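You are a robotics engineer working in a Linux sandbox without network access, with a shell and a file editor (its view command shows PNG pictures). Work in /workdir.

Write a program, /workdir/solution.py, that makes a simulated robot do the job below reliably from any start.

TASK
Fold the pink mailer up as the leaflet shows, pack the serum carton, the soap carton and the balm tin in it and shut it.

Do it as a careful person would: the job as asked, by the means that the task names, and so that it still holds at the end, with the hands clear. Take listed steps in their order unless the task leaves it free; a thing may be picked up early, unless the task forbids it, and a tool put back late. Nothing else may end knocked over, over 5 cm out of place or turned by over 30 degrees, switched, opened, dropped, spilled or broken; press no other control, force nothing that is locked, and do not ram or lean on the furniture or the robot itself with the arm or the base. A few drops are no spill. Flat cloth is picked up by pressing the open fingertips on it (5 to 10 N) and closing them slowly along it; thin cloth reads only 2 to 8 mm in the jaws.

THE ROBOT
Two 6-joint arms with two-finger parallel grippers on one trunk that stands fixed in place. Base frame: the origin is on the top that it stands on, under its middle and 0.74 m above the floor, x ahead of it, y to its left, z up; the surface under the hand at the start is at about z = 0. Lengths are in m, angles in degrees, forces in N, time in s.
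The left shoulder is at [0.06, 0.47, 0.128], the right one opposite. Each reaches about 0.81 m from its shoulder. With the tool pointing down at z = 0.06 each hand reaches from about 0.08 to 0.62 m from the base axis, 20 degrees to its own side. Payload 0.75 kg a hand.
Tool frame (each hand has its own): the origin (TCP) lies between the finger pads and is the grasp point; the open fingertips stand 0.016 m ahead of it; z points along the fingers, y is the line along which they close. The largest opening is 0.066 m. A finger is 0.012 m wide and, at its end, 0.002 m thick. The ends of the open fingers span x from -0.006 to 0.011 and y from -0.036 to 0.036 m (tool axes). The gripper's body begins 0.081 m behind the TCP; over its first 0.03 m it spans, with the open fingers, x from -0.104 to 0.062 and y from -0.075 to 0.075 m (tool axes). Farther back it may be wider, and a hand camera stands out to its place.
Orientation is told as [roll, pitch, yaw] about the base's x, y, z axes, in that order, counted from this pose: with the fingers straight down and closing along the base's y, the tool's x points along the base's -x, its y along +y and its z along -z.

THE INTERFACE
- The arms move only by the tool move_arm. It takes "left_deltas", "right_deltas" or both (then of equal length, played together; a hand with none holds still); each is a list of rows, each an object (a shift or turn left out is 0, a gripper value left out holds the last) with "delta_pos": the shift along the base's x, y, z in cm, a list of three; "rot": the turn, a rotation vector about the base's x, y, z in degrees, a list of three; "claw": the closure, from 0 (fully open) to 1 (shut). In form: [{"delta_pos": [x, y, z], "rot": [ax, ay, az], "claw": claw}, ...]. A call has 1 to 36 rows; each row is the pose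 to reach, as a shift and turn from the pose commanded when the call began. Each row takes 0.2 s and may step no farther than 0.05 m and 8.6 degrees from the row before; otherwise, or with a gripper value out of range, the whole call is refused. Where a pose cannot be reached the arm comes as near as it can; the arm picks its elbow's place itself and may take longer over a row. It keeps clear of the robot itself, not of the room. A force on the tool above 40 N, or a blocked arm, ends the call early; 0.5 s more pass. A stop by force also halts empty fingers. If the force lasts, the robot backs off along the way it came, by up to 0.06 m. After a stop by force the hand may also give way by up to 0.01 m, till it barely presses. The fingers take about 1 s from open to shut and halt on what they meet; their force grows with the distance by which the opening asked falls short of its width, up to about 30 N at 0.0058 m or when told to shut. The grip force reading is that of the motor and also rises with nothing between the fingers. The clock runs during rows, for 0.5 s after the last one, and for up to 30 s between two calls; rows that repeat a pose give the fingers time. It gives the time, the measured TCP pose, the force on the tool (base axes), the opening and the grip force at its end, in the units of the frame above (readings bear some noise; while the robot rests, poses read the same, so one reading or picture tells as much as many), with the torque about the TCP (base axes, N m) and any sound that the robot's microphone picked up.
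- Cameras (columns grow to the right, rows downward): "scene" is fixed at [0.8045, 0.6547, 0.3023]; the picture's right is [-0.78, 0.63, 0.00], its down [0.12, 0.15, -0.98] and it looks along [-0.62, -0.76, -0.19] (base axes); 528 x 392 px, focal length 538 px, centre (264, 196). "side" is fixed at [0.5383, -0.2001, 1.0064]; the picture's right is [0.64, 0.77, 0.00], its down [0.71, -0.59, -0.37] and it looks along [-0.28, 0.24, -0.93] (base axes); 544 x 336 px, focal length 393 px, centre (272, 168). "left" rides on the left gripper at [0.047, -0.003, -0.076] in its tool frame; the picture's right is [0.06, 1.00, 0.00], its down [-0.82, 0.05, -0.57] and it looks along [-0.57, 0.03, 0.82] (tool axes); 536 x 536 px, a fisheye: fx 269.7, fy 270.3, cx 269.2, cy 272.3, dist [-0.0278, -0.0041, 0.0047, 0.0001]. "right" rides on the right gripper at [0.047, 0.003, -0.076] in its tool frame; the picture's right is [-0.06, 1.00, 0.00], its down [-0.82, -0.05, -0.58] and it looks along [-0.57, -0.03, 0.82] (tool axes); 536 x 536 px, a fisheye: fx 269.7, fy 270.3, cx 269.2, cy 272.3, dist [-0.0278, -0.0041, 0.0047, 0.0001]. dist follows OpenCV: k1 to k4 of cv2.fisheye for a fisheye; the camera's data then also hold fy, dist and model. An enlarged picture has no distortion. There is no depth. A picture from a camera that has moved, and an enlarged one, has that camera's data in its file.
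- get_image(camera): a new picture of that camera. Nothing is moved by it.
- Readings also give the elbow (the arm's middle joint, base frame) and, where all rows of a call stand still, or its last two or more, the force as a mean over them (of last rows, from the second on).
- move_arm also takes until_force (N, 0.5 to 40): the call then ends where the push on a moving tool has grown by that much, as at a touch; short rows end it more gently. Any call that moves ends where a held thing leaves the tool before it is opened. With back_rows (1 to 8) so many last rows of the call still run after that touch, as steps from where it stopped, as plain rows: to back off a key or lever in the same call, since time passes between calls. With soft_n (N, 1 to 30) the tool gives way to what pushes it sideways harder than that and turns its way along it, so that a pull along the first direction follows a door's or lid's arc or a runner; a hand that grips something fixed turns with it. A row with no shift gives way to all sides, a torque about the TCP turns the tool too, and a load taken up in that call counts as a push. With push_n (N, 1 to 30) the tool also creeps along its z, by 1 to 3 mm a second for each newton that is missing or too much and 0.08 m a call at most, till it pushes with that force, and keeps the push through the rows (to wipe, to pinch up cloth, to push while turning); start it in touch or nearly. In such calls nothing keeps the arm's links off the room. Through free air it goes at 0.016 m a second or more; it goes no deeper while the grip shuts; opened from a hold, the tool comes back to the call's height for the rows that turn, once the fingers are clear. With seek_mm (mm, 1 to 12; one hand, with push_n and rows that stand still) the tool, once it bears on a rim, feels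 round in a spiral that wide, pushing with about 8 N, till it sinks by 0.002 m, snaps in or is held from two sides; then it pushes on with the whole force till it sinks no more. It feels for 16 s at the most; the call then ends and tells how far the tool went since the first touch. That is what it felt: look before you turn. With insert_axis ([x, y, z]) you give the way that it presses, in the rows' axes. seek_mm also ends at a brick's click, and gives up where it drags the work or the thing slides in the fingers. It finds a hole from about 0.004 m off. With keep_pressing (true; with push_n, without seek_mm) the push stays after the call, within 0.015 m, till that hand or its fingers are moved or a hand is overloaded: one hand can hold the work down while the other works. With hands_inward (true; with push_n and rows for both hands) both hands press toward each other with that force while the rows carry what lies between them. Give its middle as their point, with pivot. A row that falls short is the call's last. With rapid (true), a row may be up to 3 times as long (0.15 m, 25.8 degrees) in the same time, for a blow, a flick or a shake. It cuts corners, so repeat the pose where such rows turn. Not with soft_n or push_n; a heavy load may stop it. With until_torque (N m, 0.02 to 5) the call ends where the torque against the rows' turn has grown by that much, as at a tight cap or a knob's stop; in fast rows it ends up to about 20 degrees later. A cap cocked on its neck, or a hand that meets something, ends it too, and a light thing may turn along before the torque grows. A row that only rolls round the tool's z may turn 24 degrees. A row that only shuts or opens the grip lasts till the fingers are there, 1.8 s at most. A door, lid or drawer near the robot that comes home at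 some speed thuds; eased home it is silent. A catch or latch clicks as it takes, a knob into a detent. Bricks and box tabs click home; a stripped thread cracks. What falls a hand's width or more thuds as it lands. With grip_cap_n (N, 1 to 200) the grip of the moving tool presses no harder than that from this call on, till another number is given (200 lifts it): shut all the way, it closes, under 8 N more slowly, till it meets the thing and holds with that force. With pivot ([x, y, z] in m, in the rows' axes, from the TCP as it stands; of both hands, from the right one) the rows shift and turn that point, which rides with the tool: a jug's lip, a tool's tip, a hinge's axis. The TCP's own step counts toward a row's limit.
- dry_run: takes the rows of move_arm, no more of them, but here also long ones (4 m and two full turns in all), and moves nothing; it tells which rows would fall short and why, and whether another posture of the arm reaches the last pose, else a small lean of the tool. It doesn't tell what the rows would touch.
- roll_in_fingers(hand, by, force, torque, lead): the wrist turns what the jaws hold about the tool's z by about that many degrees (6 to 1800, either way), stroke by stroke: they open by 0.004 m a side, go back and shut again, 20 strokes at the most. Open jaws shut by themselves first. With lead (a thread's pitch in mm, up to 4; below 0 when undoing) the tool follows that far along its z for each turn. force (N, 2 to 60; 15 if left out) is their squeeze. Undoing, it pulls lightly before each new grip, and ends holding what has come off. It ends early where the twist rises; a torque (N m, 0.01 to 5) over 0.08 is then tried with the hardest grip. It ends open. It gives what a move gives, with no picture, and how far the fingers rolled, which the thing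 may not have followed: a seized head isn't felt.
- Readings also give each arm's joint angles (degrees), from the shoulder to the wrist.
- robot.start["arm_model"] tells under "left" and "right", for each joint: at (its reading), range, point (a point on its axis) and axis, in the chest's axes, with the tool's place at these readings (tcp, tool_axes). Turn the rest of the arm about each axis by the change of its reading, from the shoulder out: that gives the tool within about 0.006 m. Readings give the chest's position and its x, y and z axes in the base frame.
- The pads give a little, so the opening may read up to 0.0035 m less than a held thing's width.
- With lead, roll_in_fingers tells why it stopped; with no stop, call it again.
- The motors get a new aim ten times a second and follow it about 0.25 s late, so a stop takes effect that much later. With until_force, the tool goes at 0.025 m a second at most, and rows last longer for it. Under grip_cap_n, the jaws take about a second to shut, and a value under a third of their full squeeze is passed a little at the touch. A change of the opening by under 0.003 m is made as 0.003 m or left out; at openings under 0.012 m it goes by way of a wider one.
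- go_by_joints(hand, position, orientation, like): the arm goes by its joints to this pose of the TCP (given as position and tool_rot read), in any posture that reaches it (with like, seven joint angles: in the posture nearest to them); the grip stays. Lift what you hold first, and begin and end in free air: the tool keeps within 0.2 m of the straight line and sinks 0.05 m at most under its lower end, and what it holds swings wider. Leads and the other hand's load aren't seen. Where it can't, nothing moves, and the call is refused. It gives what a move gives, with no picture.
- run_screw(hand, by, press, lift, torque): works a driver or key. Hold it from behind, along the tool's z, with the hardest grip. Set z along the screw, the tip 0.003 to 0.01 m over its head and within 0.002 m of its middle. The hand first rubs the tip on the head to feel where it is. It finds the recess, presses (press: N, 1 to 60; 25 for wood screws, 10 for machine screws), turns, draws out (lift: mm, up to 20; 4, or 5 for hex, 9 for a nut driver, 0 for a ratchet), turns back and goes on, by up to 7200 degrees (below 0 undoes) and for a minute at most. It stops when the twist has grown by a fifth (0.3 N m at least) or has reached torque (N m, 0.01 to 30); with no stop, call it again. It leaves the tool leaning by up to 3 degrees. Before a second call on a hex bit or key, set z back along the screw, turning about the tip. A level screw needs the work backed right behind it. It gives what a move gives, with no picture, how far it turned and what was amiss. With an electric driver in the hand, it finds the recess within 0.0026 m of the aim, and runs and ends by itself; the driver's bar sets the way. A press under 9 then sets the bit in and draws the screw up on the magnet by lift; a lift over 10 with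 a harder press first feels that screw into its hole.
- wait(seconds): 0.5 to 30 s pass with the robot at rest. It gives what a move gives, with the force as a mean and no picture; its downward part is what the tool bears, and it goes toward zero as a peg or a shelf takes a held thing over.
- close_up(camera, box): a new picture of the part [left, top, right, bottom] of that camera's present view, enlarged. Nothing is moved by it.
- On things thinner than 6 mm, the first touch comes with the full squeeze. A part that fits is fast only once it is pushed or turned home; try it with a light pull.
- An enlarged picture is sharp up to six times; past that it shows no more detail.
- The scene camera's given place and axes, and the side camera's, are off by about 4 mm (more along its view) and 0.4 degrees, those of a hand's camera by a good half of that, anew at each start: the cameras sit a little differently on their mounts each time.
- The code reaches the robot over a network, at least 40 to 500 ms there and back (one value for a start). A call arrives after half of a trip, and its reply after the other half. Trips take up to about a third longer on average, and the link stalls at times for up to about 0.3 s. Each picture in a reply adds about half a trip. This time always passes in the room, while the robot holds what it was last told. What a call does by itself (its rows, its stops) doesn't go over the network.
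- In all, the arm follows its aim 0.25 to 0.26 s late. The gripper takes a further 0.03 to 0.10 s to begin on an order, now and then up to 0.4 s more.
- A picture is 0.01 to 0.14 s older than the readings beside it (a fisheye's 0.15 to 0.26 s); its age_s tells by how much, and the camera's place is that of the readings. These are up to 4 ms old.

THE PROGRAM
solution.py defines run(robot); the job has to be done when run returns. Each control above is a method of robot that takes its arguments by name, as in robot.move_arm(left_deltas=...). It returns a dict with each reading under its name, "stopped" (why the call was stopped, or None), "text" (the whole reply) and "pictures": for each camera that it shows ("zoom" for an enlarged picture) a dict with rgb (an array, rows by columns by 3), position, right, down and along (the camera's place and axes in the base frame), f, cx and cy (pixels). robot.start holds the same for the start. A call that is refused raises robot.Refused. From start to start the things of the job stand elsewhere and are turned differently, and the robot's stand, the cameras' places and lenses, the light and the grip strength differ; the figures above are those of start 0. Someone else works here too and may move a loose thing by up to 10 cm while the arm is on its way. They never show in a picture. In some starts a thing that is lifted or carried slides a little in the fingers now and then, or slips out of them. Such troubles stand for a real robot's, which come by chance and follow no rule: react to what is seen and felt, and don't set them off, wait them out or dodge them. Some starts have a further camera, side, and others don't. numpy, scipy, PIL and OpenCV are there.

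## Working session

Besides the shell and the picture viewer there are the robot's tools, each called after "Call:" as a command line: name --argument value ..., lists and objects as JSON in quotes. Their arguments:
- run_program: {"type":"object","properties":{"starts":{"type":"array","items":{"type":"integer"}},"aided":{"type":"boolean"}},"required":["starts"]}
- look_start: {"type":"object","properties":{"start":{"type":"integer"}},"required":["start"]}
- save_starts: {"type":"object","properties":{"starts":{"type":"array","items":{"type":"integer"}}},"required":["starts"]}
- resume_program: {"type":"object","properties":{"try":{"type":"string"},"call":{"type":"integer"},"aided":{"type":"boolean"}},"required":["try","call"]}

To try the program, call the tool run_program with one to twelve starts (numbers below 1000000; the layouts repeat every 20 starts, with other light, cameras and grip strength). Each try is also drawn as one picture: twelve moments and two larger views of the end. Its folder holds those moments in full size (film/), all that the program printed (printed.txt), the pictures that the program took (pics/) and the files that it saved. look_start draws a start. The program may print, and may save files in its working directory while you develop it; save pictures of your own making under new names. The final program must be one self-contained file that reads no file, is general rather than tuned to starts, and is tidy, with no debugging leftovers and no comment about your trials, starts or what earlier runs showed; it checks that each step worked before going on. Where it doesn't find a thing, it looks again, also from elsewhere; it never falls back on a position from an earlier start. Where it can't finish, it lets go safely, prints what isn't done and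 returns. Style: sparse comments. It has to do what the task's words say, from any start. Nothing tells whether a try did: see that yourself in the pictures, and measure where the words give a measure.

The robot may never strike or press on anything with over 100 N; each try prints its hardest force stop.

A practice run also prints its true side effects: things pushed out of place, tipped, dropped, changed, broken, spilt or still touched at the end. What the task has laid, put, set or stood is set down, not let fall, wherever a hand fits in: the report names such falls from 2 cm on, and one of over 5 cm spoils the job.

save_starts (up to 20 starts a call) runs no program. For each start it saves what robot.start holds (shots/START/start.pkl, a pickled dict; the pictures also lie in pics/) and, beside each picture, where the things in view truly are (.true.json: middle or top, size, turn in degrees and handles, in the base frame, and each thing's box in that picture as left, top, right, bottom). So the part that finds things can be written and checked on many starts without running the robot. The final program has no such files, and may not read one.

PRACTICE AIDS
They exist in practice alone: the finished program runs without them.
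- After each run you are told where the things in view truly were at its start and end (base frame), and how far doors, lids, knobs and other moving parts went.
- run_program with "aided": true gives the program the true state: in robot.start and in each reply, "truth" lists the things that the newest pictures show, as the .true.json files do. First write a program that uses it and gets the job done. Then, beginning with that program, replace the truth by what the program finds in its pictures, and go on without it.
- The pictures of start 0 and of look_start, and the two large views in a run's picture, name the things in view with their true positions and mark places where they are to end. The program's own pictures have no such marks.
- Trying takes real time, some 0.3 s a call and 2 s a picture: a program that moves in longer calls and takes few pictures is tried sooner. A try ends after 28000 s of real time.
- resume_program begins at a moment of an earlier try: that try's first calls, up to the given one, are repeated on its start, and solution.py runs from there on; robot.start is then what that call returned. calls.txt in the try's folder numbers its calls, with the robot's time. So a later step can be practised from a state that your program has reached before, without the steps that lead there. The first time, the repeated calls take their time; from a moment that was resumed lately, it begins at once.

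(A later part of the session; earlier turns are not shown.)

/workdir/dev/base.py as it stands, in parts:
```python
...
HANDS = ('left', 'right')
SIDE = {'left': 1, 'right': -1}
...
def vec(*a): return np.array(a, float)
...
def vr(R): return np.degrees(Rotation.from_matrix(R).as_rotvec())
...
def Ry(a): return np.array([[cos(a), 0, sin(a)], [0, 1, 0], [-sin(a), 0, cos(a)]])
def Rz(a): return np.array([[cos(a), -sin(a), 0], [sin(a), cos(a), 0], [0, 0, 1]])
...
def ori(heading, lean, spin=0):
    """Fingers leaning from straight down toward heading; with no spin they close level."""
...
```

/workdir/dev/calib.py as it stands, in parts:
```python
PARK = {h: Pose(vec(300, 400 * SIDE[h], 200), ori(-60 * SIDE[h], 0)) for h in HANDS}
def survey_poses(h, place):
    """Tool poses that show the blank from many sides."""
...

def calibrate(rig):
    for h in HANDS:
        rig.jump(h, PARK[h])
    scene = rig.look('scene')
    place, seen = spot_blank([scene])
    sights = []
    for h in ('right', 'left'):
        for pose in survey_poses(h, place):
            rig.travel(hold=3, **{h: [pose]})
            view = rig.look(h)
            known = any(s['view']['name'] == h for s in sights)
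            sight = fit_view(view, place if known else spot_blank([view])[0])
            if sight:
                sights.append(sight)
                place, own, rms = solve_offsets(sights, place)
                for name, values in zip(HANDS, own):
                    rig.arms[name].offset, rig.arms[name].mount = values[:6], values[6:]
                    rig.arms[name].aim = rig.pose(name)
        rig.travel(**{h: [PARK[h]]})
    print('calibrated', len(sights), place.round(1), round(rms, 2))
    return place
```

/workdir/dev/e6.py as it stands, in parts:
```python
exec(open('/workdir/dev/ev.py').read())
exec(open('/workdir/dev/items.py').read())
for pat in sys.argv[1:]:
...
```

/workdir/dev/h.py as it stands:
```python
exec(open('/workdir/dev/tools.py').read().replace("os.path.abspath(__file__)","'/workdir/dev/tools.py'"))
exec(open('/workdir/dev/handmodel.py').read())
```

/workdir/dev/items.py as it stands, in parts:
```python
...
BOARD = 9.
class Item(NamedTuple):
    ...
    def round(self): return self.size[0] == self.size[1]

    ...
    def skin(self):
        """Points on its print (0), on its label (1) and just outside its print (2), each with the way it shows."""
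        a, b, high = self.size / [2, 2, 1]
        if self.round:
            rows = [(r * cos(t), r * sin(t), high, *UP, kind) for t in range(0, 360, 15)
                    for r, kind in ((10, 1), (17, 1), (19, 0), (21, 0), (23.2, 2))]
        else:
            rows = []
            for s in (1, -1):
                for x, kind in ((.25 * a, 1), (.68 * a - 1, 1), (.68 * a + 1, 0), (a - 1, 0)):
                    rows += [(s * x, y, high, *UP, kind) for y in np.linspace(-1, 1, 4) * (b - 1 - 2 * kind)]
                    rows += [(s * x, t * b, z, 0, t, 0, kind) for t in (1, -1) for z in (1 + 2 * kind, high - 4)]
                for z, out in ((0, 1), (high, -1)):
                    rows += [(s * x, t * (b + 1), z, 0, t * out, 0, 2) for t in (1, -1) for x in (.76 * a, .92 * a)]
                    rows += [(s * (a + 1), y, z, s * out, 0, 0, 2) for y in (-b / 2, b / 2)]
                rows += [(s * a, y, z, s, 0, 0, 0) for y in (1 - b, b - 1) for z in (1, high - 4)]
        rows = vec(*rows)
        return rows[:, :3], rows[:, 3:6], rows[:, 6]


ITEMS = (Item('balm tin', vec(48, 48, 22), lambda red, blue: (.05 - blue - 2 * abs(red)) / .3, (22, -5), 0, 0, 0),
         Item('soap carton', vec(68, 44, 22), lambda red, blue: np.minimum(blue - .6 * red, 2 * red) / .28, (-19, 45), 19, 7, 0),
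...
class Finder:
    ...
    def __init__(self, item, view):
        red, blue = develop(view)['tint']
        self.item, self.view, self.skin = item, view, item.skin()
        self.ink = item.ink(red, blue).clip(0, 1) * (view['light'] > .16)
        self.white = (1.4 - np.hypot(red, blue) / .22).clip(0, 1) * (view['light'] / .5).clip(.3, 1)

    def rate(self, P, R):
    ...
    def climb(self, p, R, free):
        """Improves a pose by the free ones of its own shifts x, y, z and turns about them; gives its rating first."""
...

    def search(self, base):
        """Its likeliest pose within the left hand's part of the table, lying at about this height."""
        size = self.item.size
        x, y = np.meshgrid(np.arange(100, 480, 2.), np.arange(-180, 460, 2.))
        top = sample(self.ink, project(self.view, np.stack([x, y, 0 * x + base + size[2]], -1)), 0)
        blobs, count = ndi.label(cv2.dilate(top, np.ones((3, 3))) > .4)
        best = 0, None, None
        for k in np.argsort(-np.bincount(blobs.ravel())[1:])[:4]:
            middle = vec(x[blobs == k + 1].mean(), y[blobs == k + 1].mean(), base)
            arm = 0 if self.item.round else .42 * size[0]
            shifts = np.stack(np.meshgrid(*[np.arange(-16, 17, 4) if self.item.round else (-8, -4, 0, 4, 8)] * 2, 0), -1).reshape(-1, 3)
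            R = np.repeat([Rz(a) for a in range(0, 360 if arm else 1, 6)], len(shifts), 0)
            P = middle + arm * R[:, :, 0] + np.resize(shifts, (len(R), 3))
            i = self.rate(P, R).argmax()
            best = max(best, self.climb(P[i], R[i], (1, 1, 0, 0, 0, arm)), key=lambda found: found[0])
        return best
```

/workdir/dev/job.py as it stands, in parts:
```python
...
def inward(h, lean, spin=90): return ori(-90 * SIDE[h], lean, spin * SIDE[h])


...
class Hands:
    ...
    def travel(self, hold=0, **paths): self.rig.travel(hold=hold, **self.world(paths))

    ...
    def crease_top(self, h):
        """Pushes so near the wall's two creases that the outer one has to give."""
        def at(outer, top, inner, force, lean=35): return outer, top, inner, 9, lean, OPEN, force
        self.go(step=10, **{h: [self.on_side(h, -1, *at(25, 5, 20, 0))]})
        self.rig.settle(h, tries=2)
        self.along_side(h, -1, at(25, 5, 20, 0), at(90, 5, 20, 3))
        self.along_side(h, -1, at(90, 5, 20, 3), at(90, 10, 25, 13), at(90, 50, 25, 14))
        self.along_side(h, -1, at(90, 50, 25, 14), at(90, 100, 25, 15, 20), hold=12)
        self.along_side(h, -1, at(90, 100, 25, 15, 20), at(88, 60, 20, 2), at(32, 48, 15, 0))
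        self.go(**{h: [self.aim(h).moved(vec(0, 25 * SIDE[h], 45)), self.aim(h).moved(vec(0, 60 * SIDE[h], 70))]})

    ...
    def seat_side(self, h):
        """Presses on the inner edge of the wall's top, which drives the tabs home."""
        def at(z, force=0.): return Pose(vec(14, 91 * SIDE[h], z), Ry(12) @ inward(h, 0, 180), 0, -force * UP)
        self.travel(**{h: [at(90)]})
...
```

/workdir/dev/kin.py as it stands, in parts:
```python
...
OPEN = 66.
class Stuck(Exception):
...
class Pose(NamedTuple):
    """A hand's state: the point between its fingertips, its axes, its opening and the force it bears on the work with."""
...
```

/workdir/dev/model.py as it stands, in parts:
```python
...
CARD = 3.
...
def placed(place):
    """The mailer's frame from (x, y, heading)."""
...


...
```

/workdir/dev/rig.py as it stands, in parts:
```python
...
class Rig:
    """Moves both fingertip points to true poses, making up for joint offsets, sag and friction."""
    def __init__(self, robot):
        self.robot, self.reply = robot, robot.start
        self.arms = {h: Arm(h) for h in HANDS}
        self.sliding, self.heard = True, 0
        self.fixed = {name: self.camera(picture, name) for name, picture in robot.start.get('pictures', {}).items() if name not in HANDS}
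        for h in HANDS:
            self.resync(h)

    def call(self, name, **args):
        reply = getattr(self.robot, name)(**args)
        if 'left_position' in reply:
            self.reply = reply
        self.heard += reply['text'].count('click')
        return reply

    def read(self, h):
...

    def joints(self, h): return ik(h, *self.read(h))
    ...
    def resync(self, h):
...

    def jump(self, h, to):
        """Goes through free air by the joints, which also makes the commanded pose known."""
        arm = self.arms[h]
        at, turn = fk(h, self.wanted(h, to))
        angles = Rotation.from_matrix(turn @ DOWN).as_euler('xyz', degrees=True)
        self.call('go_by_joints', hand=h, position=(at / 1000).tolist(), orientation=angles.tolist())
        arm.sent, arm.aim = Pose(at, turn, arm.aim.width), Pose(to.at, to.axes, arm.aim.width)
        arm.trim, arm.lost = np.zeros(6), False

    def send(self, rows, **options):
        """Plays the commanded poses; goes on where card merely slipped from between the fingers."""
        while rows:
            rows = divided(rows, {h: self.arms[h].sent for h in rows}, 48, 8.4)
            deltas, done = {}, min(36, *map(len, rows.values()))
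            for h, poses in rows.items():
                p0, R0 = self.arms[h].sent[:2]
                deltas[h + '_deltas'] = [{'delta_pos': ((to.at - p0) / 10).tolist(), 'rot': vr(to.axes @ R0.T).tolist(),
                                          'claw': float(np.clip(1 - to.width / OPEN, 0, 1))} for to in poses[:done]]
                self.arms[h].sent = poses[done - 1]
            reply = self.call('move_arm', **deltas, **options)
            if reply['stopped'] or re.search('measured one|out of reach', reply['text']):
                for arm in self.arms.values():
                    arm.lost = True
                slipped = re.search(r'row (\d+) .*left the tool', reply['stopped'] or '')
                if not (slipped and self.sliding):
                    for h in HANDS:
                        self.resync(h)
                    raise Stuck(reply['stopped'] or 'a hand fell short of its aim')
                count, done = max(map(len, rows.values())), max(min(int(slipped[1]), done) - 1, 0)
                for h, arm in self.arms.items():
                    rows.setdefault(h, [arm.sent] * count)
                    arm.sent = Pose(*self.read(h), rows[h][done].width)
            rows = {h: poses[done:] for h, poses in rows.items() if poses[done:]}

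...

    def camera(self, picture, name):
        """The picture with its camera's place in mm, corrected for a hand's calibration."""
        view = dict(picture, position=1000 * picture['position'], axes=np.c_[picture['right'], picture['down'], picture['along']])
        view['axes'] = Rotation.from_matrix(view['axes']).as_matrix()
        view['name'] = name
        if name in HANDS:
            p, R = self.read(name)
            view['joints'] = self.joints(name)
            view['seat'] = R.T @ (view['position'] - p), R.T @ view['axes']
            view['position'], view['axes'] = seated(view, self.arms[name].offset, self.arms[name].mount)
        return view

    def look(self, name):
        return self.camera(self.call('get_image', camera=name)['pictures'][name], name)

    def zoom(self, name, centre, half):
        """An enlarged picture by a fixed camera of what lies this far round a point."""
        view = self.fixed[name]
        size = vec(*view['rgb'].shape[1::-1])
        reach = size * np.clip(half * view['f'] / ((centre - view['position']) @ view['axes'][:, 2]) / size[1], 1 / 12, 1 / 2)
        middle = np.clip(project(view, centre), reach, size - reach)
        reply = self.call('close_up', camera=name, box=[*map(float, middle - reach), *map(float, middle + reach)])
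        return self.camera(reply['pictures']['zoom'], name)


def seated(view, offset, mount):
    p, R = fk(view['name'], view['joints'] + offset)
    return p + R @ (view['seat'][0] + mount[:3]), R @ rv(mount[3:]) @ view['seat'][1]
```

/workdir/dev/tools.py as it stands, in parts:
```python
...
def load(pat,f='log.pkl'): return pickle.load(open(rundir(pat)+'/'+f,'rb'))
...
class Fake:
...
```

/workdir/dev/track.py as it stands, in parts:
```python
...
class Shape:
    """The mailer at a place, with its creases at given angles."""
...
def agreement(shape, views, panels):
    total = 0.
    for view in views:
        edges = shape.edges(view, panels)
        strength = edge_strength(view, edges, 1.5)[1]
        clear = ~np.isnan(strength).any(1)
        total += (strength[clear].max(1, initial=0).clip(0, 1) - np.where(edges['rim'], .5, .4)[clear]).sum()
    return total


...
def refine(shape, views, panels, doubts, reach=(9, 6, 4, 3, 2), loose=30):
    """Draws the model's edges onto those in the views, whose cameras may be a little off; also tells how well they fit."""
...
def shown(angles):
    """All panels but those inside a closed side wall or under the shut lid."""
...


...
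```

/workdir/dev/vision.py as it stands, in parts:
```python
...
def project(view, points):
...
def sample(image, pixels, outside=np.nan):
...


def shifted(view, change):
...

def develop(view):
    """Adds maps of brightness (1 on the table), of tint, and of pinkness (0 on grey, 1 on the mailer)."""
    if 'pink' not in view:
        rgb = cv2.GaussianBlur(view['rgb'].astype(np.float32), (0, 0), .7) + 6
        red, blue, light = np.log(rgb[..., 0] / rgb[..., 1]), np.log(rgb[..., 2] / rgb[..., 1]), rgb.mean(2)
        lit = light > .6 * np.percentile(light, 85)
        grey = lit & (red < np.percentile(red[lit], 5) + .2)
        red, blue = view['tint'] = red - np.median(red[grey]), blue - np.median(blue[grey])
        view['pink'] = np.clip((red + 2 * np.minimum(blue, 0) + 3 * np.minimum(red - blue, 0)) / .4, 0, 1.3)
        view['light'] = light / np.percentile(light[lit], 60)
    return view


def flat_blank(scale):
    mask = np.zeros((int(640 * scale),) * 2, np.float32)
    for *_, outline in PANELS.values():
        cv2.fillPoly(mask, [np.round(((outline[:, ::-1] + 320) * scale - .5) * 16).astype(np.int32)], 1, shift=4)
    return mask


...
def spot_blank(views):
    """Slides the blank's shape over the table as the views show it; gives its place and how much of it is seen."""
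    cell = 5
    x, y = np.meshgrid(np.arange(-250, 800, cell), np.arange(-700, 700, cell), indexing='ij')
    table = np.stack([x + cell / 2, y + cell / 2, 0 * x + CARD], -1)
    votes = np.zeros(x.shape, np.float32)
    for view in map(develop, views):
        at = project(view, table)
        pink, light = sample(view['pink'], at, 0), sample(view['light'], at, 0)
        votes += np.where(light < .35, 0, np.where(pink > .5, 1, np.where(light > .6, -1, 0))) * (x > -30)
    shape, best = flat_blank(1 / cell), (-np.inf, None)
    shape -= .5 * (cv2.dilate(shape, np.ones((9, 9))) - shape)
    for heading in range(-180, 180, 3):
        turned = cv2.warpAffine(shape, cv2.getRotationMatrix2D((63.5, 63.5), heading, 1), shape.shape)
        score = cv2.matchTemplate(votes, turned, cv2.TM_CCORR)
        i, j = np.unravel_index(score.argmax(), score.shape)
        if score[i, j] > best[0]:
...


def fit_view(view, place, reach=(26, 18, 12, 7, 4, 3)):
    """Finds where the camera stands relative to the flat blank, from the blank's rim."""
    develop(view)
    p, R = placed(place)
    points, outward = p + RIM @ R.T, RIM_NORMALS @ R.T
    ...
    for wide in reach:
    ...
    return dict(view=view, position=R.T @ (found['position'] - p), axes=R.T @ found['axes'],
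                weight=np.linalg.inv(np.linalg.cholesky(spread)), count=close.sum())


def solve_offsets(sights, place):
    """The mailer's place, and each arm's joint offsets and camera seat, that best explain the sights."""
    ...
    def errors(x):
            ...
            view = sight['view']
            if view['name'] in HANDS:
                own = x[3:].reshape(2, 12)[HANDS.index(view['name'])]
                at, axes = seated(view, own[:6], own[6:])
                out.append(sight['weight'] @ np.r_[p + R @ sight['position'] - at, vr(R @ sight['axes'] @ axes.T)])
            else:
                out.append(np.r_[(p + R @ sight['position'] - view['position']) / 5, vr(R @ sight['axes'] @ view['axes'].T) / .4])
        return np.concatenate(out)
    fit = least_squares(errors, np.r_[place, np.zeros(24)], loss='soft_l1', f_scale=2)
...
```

View /workdir/v/a.png

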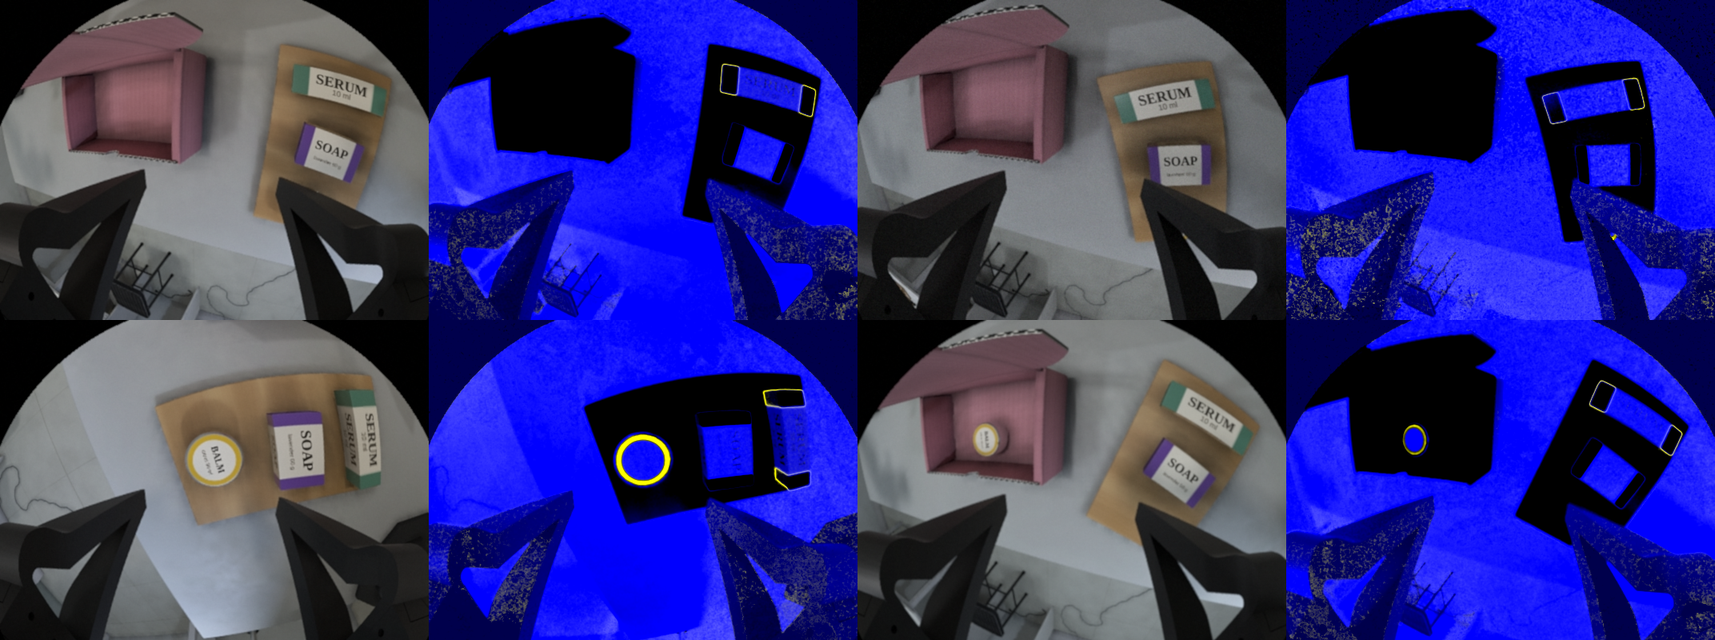

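```bash
cd /workdir; python3 - <<'E'
s=open('dev/items.py').read()
s=s.replace("(.05 - blue - 2 * abs(red)) / .3","np.minimum(.05 - blue - 2 * red, 3 * red - .18) / .3")
s=s.replace("((10, 1), (17, 1), (19, 0), (21, 0), (23.2, 2))","((10, 1), (16.7, 1), (18.7, 0), (20.6, 0), (22.6, 2))")
a=s.index("    def search(self, base):")
s=s[:a]+'''    def search(self):
        """Its place and axes where it lies within the left hand's part of the table, or None."""
        length, _, high = self.item.size
        arm = 0 if self.item.round else .42 * length
        free = 1, 1, 0, 0, 0, arm
        x, y = np.meshgrid(np.arange(100, 480, 2.), np.arange(-180, 460, 2.))
        top = sample(self.ink, project(self.view, np.stack([x, y, 0 * x + BOARD + high], -1)), 0)
        blobs, found = ndi.label(cv2.dilate(top, np.ones((3, 3))) > .4)[0], [(0, None, None)]
        shifts = np.stack(np.meshgrid(*[np.arange(-8, 9, 4) if arm else np.arange(-20, 21, 2)] * 2, 0), -1).reshape(-1, 3)
        turns = np.repeat([Rz(a) for a in range(0, 360 if arm else 1, 6)], len(shifts), 0)
        for k in 1 + np.argsort(-np.bincount(blobs.ravel())[1:])[:5]:
            P = vec(x[blobs == k].mean(), y[blobs == k].mean(), BOARD) + arm * turns[:, :, 0] + np.resize(shifts, (len(turns), 3))
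            i = self.rate(P, turns).argmax()
            found.append(self.climb(P[i], turns[i], free))
        rating, p, R = max(found, key=lambda pose: pose[0])
        if rating > .45 and not self.on_board(p):
            rating, p, R = self.climb(vec(*p[:2], CARD / 2), R, free)
        self.rating = rating  # dev
        return (p, R) if rating > .55 else None

    def on_board(self, p):
        ring = project(self.view, p + (self.item.size[0] / 2 + 8) * vec(*[Rz(a)[0] for a in range(0, 360, 5)]))
        red, blue = (sample(tint, ring, 0) for tint in self.view['tint'])
        return ((red > .12) & (blue < -.15)).mean() > .2
'''
open('dev/items.py','w').write(s)

s=open('dev/rig.py').read()
s=s.replace('''        self.sliding, self.heard = True, 0
        self.fixed = {name: self.camera(picture, name) for name, picture in robot.start.get('pictures', {}).items() if name not in HANDS}
''','''        self.carrying, self.heard = False, 0
        self.scene_fix = np.zeros(6)    # how the scene camera sits on its mount
''')
s=s.replace('''        reply = getattr(self.robot, name)(**args)
        if 'left_position' in reply:
''','''        try:
            reply = getattr(self.robot, name)(**args)
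        except self.robot.Refused as refusal:
            self.give_up(str(refusal))
        if 'left_position' in reply:
''')
s=s.replace('''    def jump(self, h, to):''','''    def give_up(self, why):
        for h, arm in self.arms.items():
            self.resync(h)
            arm.lost = True
        raise Stuck(why)

    def jump(self, h, to):''')
s=s.replace('''                for arm in self.arms.values():
                    arm.lost = True
                slipped = re.search(r'row (\\d+) .*left the tool', reply['stopped'] or '')
                if not (slipped and self.sliding):
                    for h in HANDS:
                        self.resync(h)
                    raise Stuck(reply['stopped'] or 'a hand fell short of its aim')
''','''                slipped = re.search(r'row (\\d+) .*left the tool', reply['stopped'] or '')
                if self.carrying or not slipped:
                    self.give_up(reply['stopped'] or 'a hand fell short of its aim')
''')
s=s.replace('''                    arm.sent = Pose(*self.read(h), rows[h][done].width)
''','''                    arm.sent, arm.lost = Pose(*self.read(h), rows[h][done].width), True
''')
a=s.index("    def camera(self, picture, name):"); b=s.index("def seated")
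s=s[:a]+'''    def camera(self, picture, name):
        """The picture with its camera's calibrated place in mm, and how far off that may still be."""
        axes = Rotation.from_matrix(np.c_[picture['right'], picture['down'], picture['along']]).as_matrix()
        view = dict(picture, name=name, position=1000 * picture['position'], axes=axes, doubt=np.repeat([.7, .15], 3))
        if name not in HANDS:
            return dict(shifted(view, self.scene_fix), doubt=np.repeat([1, .12], 3))
        p, R = self.read(name)
        view['joints'] = self.joints(name)
        view['seat'] = R.T @ (view['position'] - p), R.T @ axes
        view['position'], view['axes'] = seated(view, self.arms[name].offset, self.arms[name].mount)
        return view

    def look(self, name):
        return develop(self.camera(self.call('get_image', camera=name)['pictures'][name], name))

    def zoom(self, centre, half):
        """The scene camera's enlarged picture of what lies this far round a point."""
        view = self.camera(self.robot.start['pictures']['scene'], 'scene')
        size = vec(*view['rgb'].shape[1::-1])
        reach = size * np.clip(half * view['f'] / ((centre - view['position']) @ view['axes'][:, 2]) / size[1], 1 / 12, 1 / 2)
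        middle = np.clip(project(view, centre), reach, size - reach)
        reply = self.call('close_up', camera='scene', box=[*map(float, middle - reach), *map(float, middle + reach)])
        return develop(self.camera(reply['pictures']['zoom'], 'scene'))


'''+s[b:].rstrip()+'\n'
open('dev/rig.py','w').write(s)

s=open('dev/calib.py').read()
a=s.index("def calibrate(rig):")
s='''

# ---------------------------------------------------------------- calibration

'''+s[:a]+'''def find_blank(rig):
    views = [rig.look('scene')]
    for h in ('right', 'left', None):
        place, seen = spot_blank(views)
        if seen > .4 * len(views) ** .5:
            return place
        if h:
            rig.travel(hold=3, **{h: [Pose(vec(300, 120 * SIDE[h], 230), ori(-60 * SIDE[h], 0))]})
            views.append(rig.look(h))
            rig.travel(**{h: [PARK[h]]})
    raise Stuck('the flat mailer is nowhere to be seen')


def calibrate(rig):
    """Learns the arms' offsets and the cameras' seats from pictures of the flat blank; gives its place."""
    for h in HANDS:
        rig.jump(h, PARK[h])
    for _ in range(3):
        place, sights = find_blank(rig), {h: [] for h in HANDS}
        for h in ('right', 'left'):
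            for pose in survey_poses(h, place):
                rig.travel(hold=3, **{h: [pose]})
                view = rig.look(h)
                sight = fit_view(view, place if sights[h] else spot_blank([view])[0])
                if sight:
                    sights[h].append(sight)
                    place, own, rms = solve_offsets(sum(sights.values(), []), place)
                    for name, values in zip(HANDS, own):
                        rig.arms[name].offset, rig.arms[name].mount = values[:6], values[6:]
                        rig.arms[name].aim = rig.pose(name)
            rig.travel(**{h: [PARK[h]]})
        if min(map(len, sights.values())) >= 4 and rms < 1.5:
            view = dict(rig.zoom(placed(place)[0], 200), doubt=np.repeat([5, .5], 3))
            shape = refine(Shape(place, {}), [view], shown({}), {}, (30, 22, 15, 9, 6, 4, 3, 2), .3)
            print('calibrated', [len(s) for s in sights.values()], place.round(1), round(rms, 2), seen_dev(shape))  # dev
            if shape.fit > .5:
                rig.scene_fix = shape.cameras[0]
                return place
    raise Stuck('the cameras do not agree on where the mailer lies')
'''
open('dev/calib.py','w').write(s)

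s=open('dev/vision.py').read()
s=s.replace('''            if view['name'] in HANDS:
                own = x[3:].reshape(2, 12)[HANDS.index(view['name'])]
                at, axes = seated(view, own[:6], own[6:])
                out.append(sight['weight'] @ np.r_[p + R @ sight['position'] - at, vr(R @ sight['axes'] @ axes.T)])
            else:
                out.append(np.r_[(p + R @ sight['position'] - view['position']) / 5, vr(R @ sight['axes'] @ view['axes'].T) / .4])
''','''            own = x[3:].reshape(2, 12)[HANDS.index(view['name'])]
            at, axes = seated(view, own[:6], own[6:])
            out.append(sight['weight'] @ np.r_[p + R @ sight['position'] - at, vr(R @ sight['axes'] @ axes.T)])
''')
s=s.replace("for view in map(develop, views):","for view in views:").replace("    develop(view)\n    p, R = placed(place)","    p, R = placed(place)")
s=s.replace("weight=np.linalg.inv(np.linalg.cholesky(spread)), count=close.sum())","weight=np.linalg.inv(np.linalg.cholesky(spread)))")
a=s.index("    if 'pink' not in view:"); b=s.index("def flat_blank")
s=s[:a]+'''    rgb = cv2.GaussianBlur(view['rgb'].astype(np.float32), (0, 0), .7) + 6
    red, blue, light = np.log(rgb[..., 0] / rgb[..., 1]), np.log(rgb[..., 2] / rgb[..., 1]), rgb.mean(2)
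    lit = light > .6 * np.percentile(light, 85)
    grey = lit & (red < np.percentile(red[lit], 5) + .2)
    red, blue = red - np.median(red[grey]), blue - np.median(blue[grey])
    pink = np.clip((red + 2 * np.minimum(blue, 0) + 3 * np.minimum(red - blue, 0)) / .4, 0, 1.3)
    return dict(view, light=light / np.percentile(light[lit], 60), tint=(red, blue), pink=pink)


'''+s[b:]
open('dev/vision.py','w').write(s)
s=open('dev/items.py').read().replace("red, blue = develop(view)['tint']","red, blue = view['tint']")
open('dev/items.py','w').write(s)

s=open('dev/job.py').read()
s=s.replace("return outer, top, inner, 9, lean, OPEN, force","return outer, top, inner, 7.5, lean, OPEN, force")
s=s.replace("at(90, 50, 25, 14), at(90, 100, 25, 15, 20), hold=12)","at(90, 50, 25, 14), at(90, 100, 25, 16, 20), hold=12)").replace("-1, at(90, 100, 25, 15, 20), at(88","-1, at(90, 100, 25, 16, 20), at(88")
s=s.replace("Ry(12) @ inward(h, 0, 180)","Ry(12) @ inward(h, -8, 180)")
open('dev/job.py','w').write(s)
E
grep -h "calibrated" runs/06[345]*/printed.txt; cat > /tmp/e8.py <<'E'
exec(open('/workdir/dev/h.py').read())
for k in range(20):
    st=pickle.load(open('/workdir/shots/%d/start.pkl'%k,'rb')); rig=Rig(Fake(st))
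    print(k,[ (lambda r:(r[0].round(),round(float(r[1]),2)))(spot_blank([develop(rig.camera(st['pictures'][n],n)) for n in ns])) for ns in (['scene'],['scene','right'],['scene','right','left'])])
E
python3 /tmp/e8.py
```

```text
calibrated 15 [ 290.  -137.7   -7.5] 1.14
calibrated 15 [ 251.8 -118.2  -23.2] 0.75
calibrated 15 [ 266.5 -120.9   15.6] 0.72
calibrated 15 [ 262.3 -127.1  -19.1] 0.78
calibrated 15 [ 268.9 -125.1   32.5] 0.7
calibrated 15 [ 247.6 -129.2   14.1] 0.62
calibrated 14 [ 254.4 -118.4    5.2] 0.7
calibrated 15 [ 270.7 -127.6    3.2] 0.97
calibrated 15 [ 252.2 -112.7  -15.6] 0.91
calibrated 14 [288.2 -97.9 -11.3] 0.68
calibrated 15 [ 247.5 -120.2   13. ] 0.56
calibrated 15 [ 245.9 -106.5    5.2] 0.93
calibrated 15 [ 253.5 -124.5   -6.6] 0.77
calibrated 15 [ 277.1 -125.7   -7.6] 0.99
calibrated 15 [ 270.6 -127.8    3.2] 0.93
calibrated 14 [288.2 -97.9 -11.3] 0.69
calibrated 15 [ 247.5 -120.1   13. ] 0.6
calibrated 15 [ 245.8 -106.8    5.2] 0.98
calibrated 15 [ 276.9 -125.7   -7.6] 0.99
0 [(array([ 250., -140.,   12.]), 1.05), (array([ 255., -135.,   12.]), 1.59), (array([ 255., -135.,   12.]), 1.65)]
1 [(array([ 295., -135.,   -6.]), 1.04), (array([ 295., -130.,   -6.]), 1.52), (array([ 285., -130.,   -6.]), 2.22)]
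2 [(array([275., -70.,  -3.]), 0.94), (array([275., -85.,  -3.]), 1.47), (array([275., -85.,  -3.]), 1.7)]
3 [(array([ 245., -130.,   15.]), 0.95), (array([ 240., -125.,   15.]), 1.48), (array([ 240., -125.,   15.]), 1.77)]
4 [(array([ 270., -120.,    3.]), 1.07), (array([ 270., -115.,    3.]), 1.81), (array([ 270., -120.,    3.]), 2.09)]
5 [(array([ 260., -105.,  -15.]), 0.92), (array([ 260., -105.,  -15.]), 1.55), (array([ 255., -110.,  -15.]), 1.9)]
6 [(array([300., -70.,  -9.]), 0.94), (array([300., -75.,  -9.]), 1.62), (array([300., -70.,  -9.]), 2.36)]
7 [(array([270., -90.,   6.]), 0.91), (array([ 260., -110.,    3.]), 1.48), (array([ 260., -105.,    3.]), 2.11)]
8 [(array([ 255., -115.,  -24.]), 0.97), (array([ 255., -110.,  -21.]), 1.78), (array([ 255., -115.,  -24.]), 2.04)]
9 [(array([ 250., -135.,   12.]), 1.06), (array([ 250., -125.,   15.]), 1.78), (array([ 250., -120.,   15.]), 2.22)]
10 [(array([ 250., -125.,  -24.]), 0.98), (array([ 255., -120.,  -21.]), 1.8), (array([ 255., -125.,  -24.]), 1.96)]
11 [(array([ 245., -105.,    6.]), 1.01), (array([ 245., -105.,    6.]), 1.54), (array([ 245., -105.,    6.]), 2.25)]
12 [(array([ 285., -130.,   15.]), 0.93), (array([ 275., -130.,   15.]), 1.68), (array([ 285., -125.,   15.]), 2.13)]
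13 [(array([ 240., -120.,   -6.]), 0.97), (array([ 245., -125.,   -6.]), 1.6), (array([ 250., -130.,   -9.]), 1.74)]
14 [(array([ 250., -115.,  -18.]), 1.01), (array([ 255., -125.,  -21.]), 1.52), (array([ 260., -125.,  -21.]), 1.85)]
15 [(array([ 270., -130.,   -9.]), 1.02), (array([ 265., -135.,   -9.]), 1.87), (array([ 265., -135.,   -9.]), 2.05)]
16 [(array([ 265., -100.,   33.]), 0.99), (array([ 265., -110.,   30.]), 1.55), (array([ 270., -105.,   33.]), 2.11)]
17 [(array([ 265., -115.,  -18.]), 1.04), (array([ 265., -120.,  -21.]), 1.7), (array([ 265., -115.,  -18.]), 2.11)]
18 [(array([ 270., -115.,   30.]), 1.05), (array([ 275., -115.,   30.]), 1.72), (array([ 270., -110.,   30.]), 2.34)]
19 [(array([285., -75.,  33.]), 0.91), (array([285., -80.,  33.]), 1.52), (array([285., -85.,  33.]), 2.05)]
```

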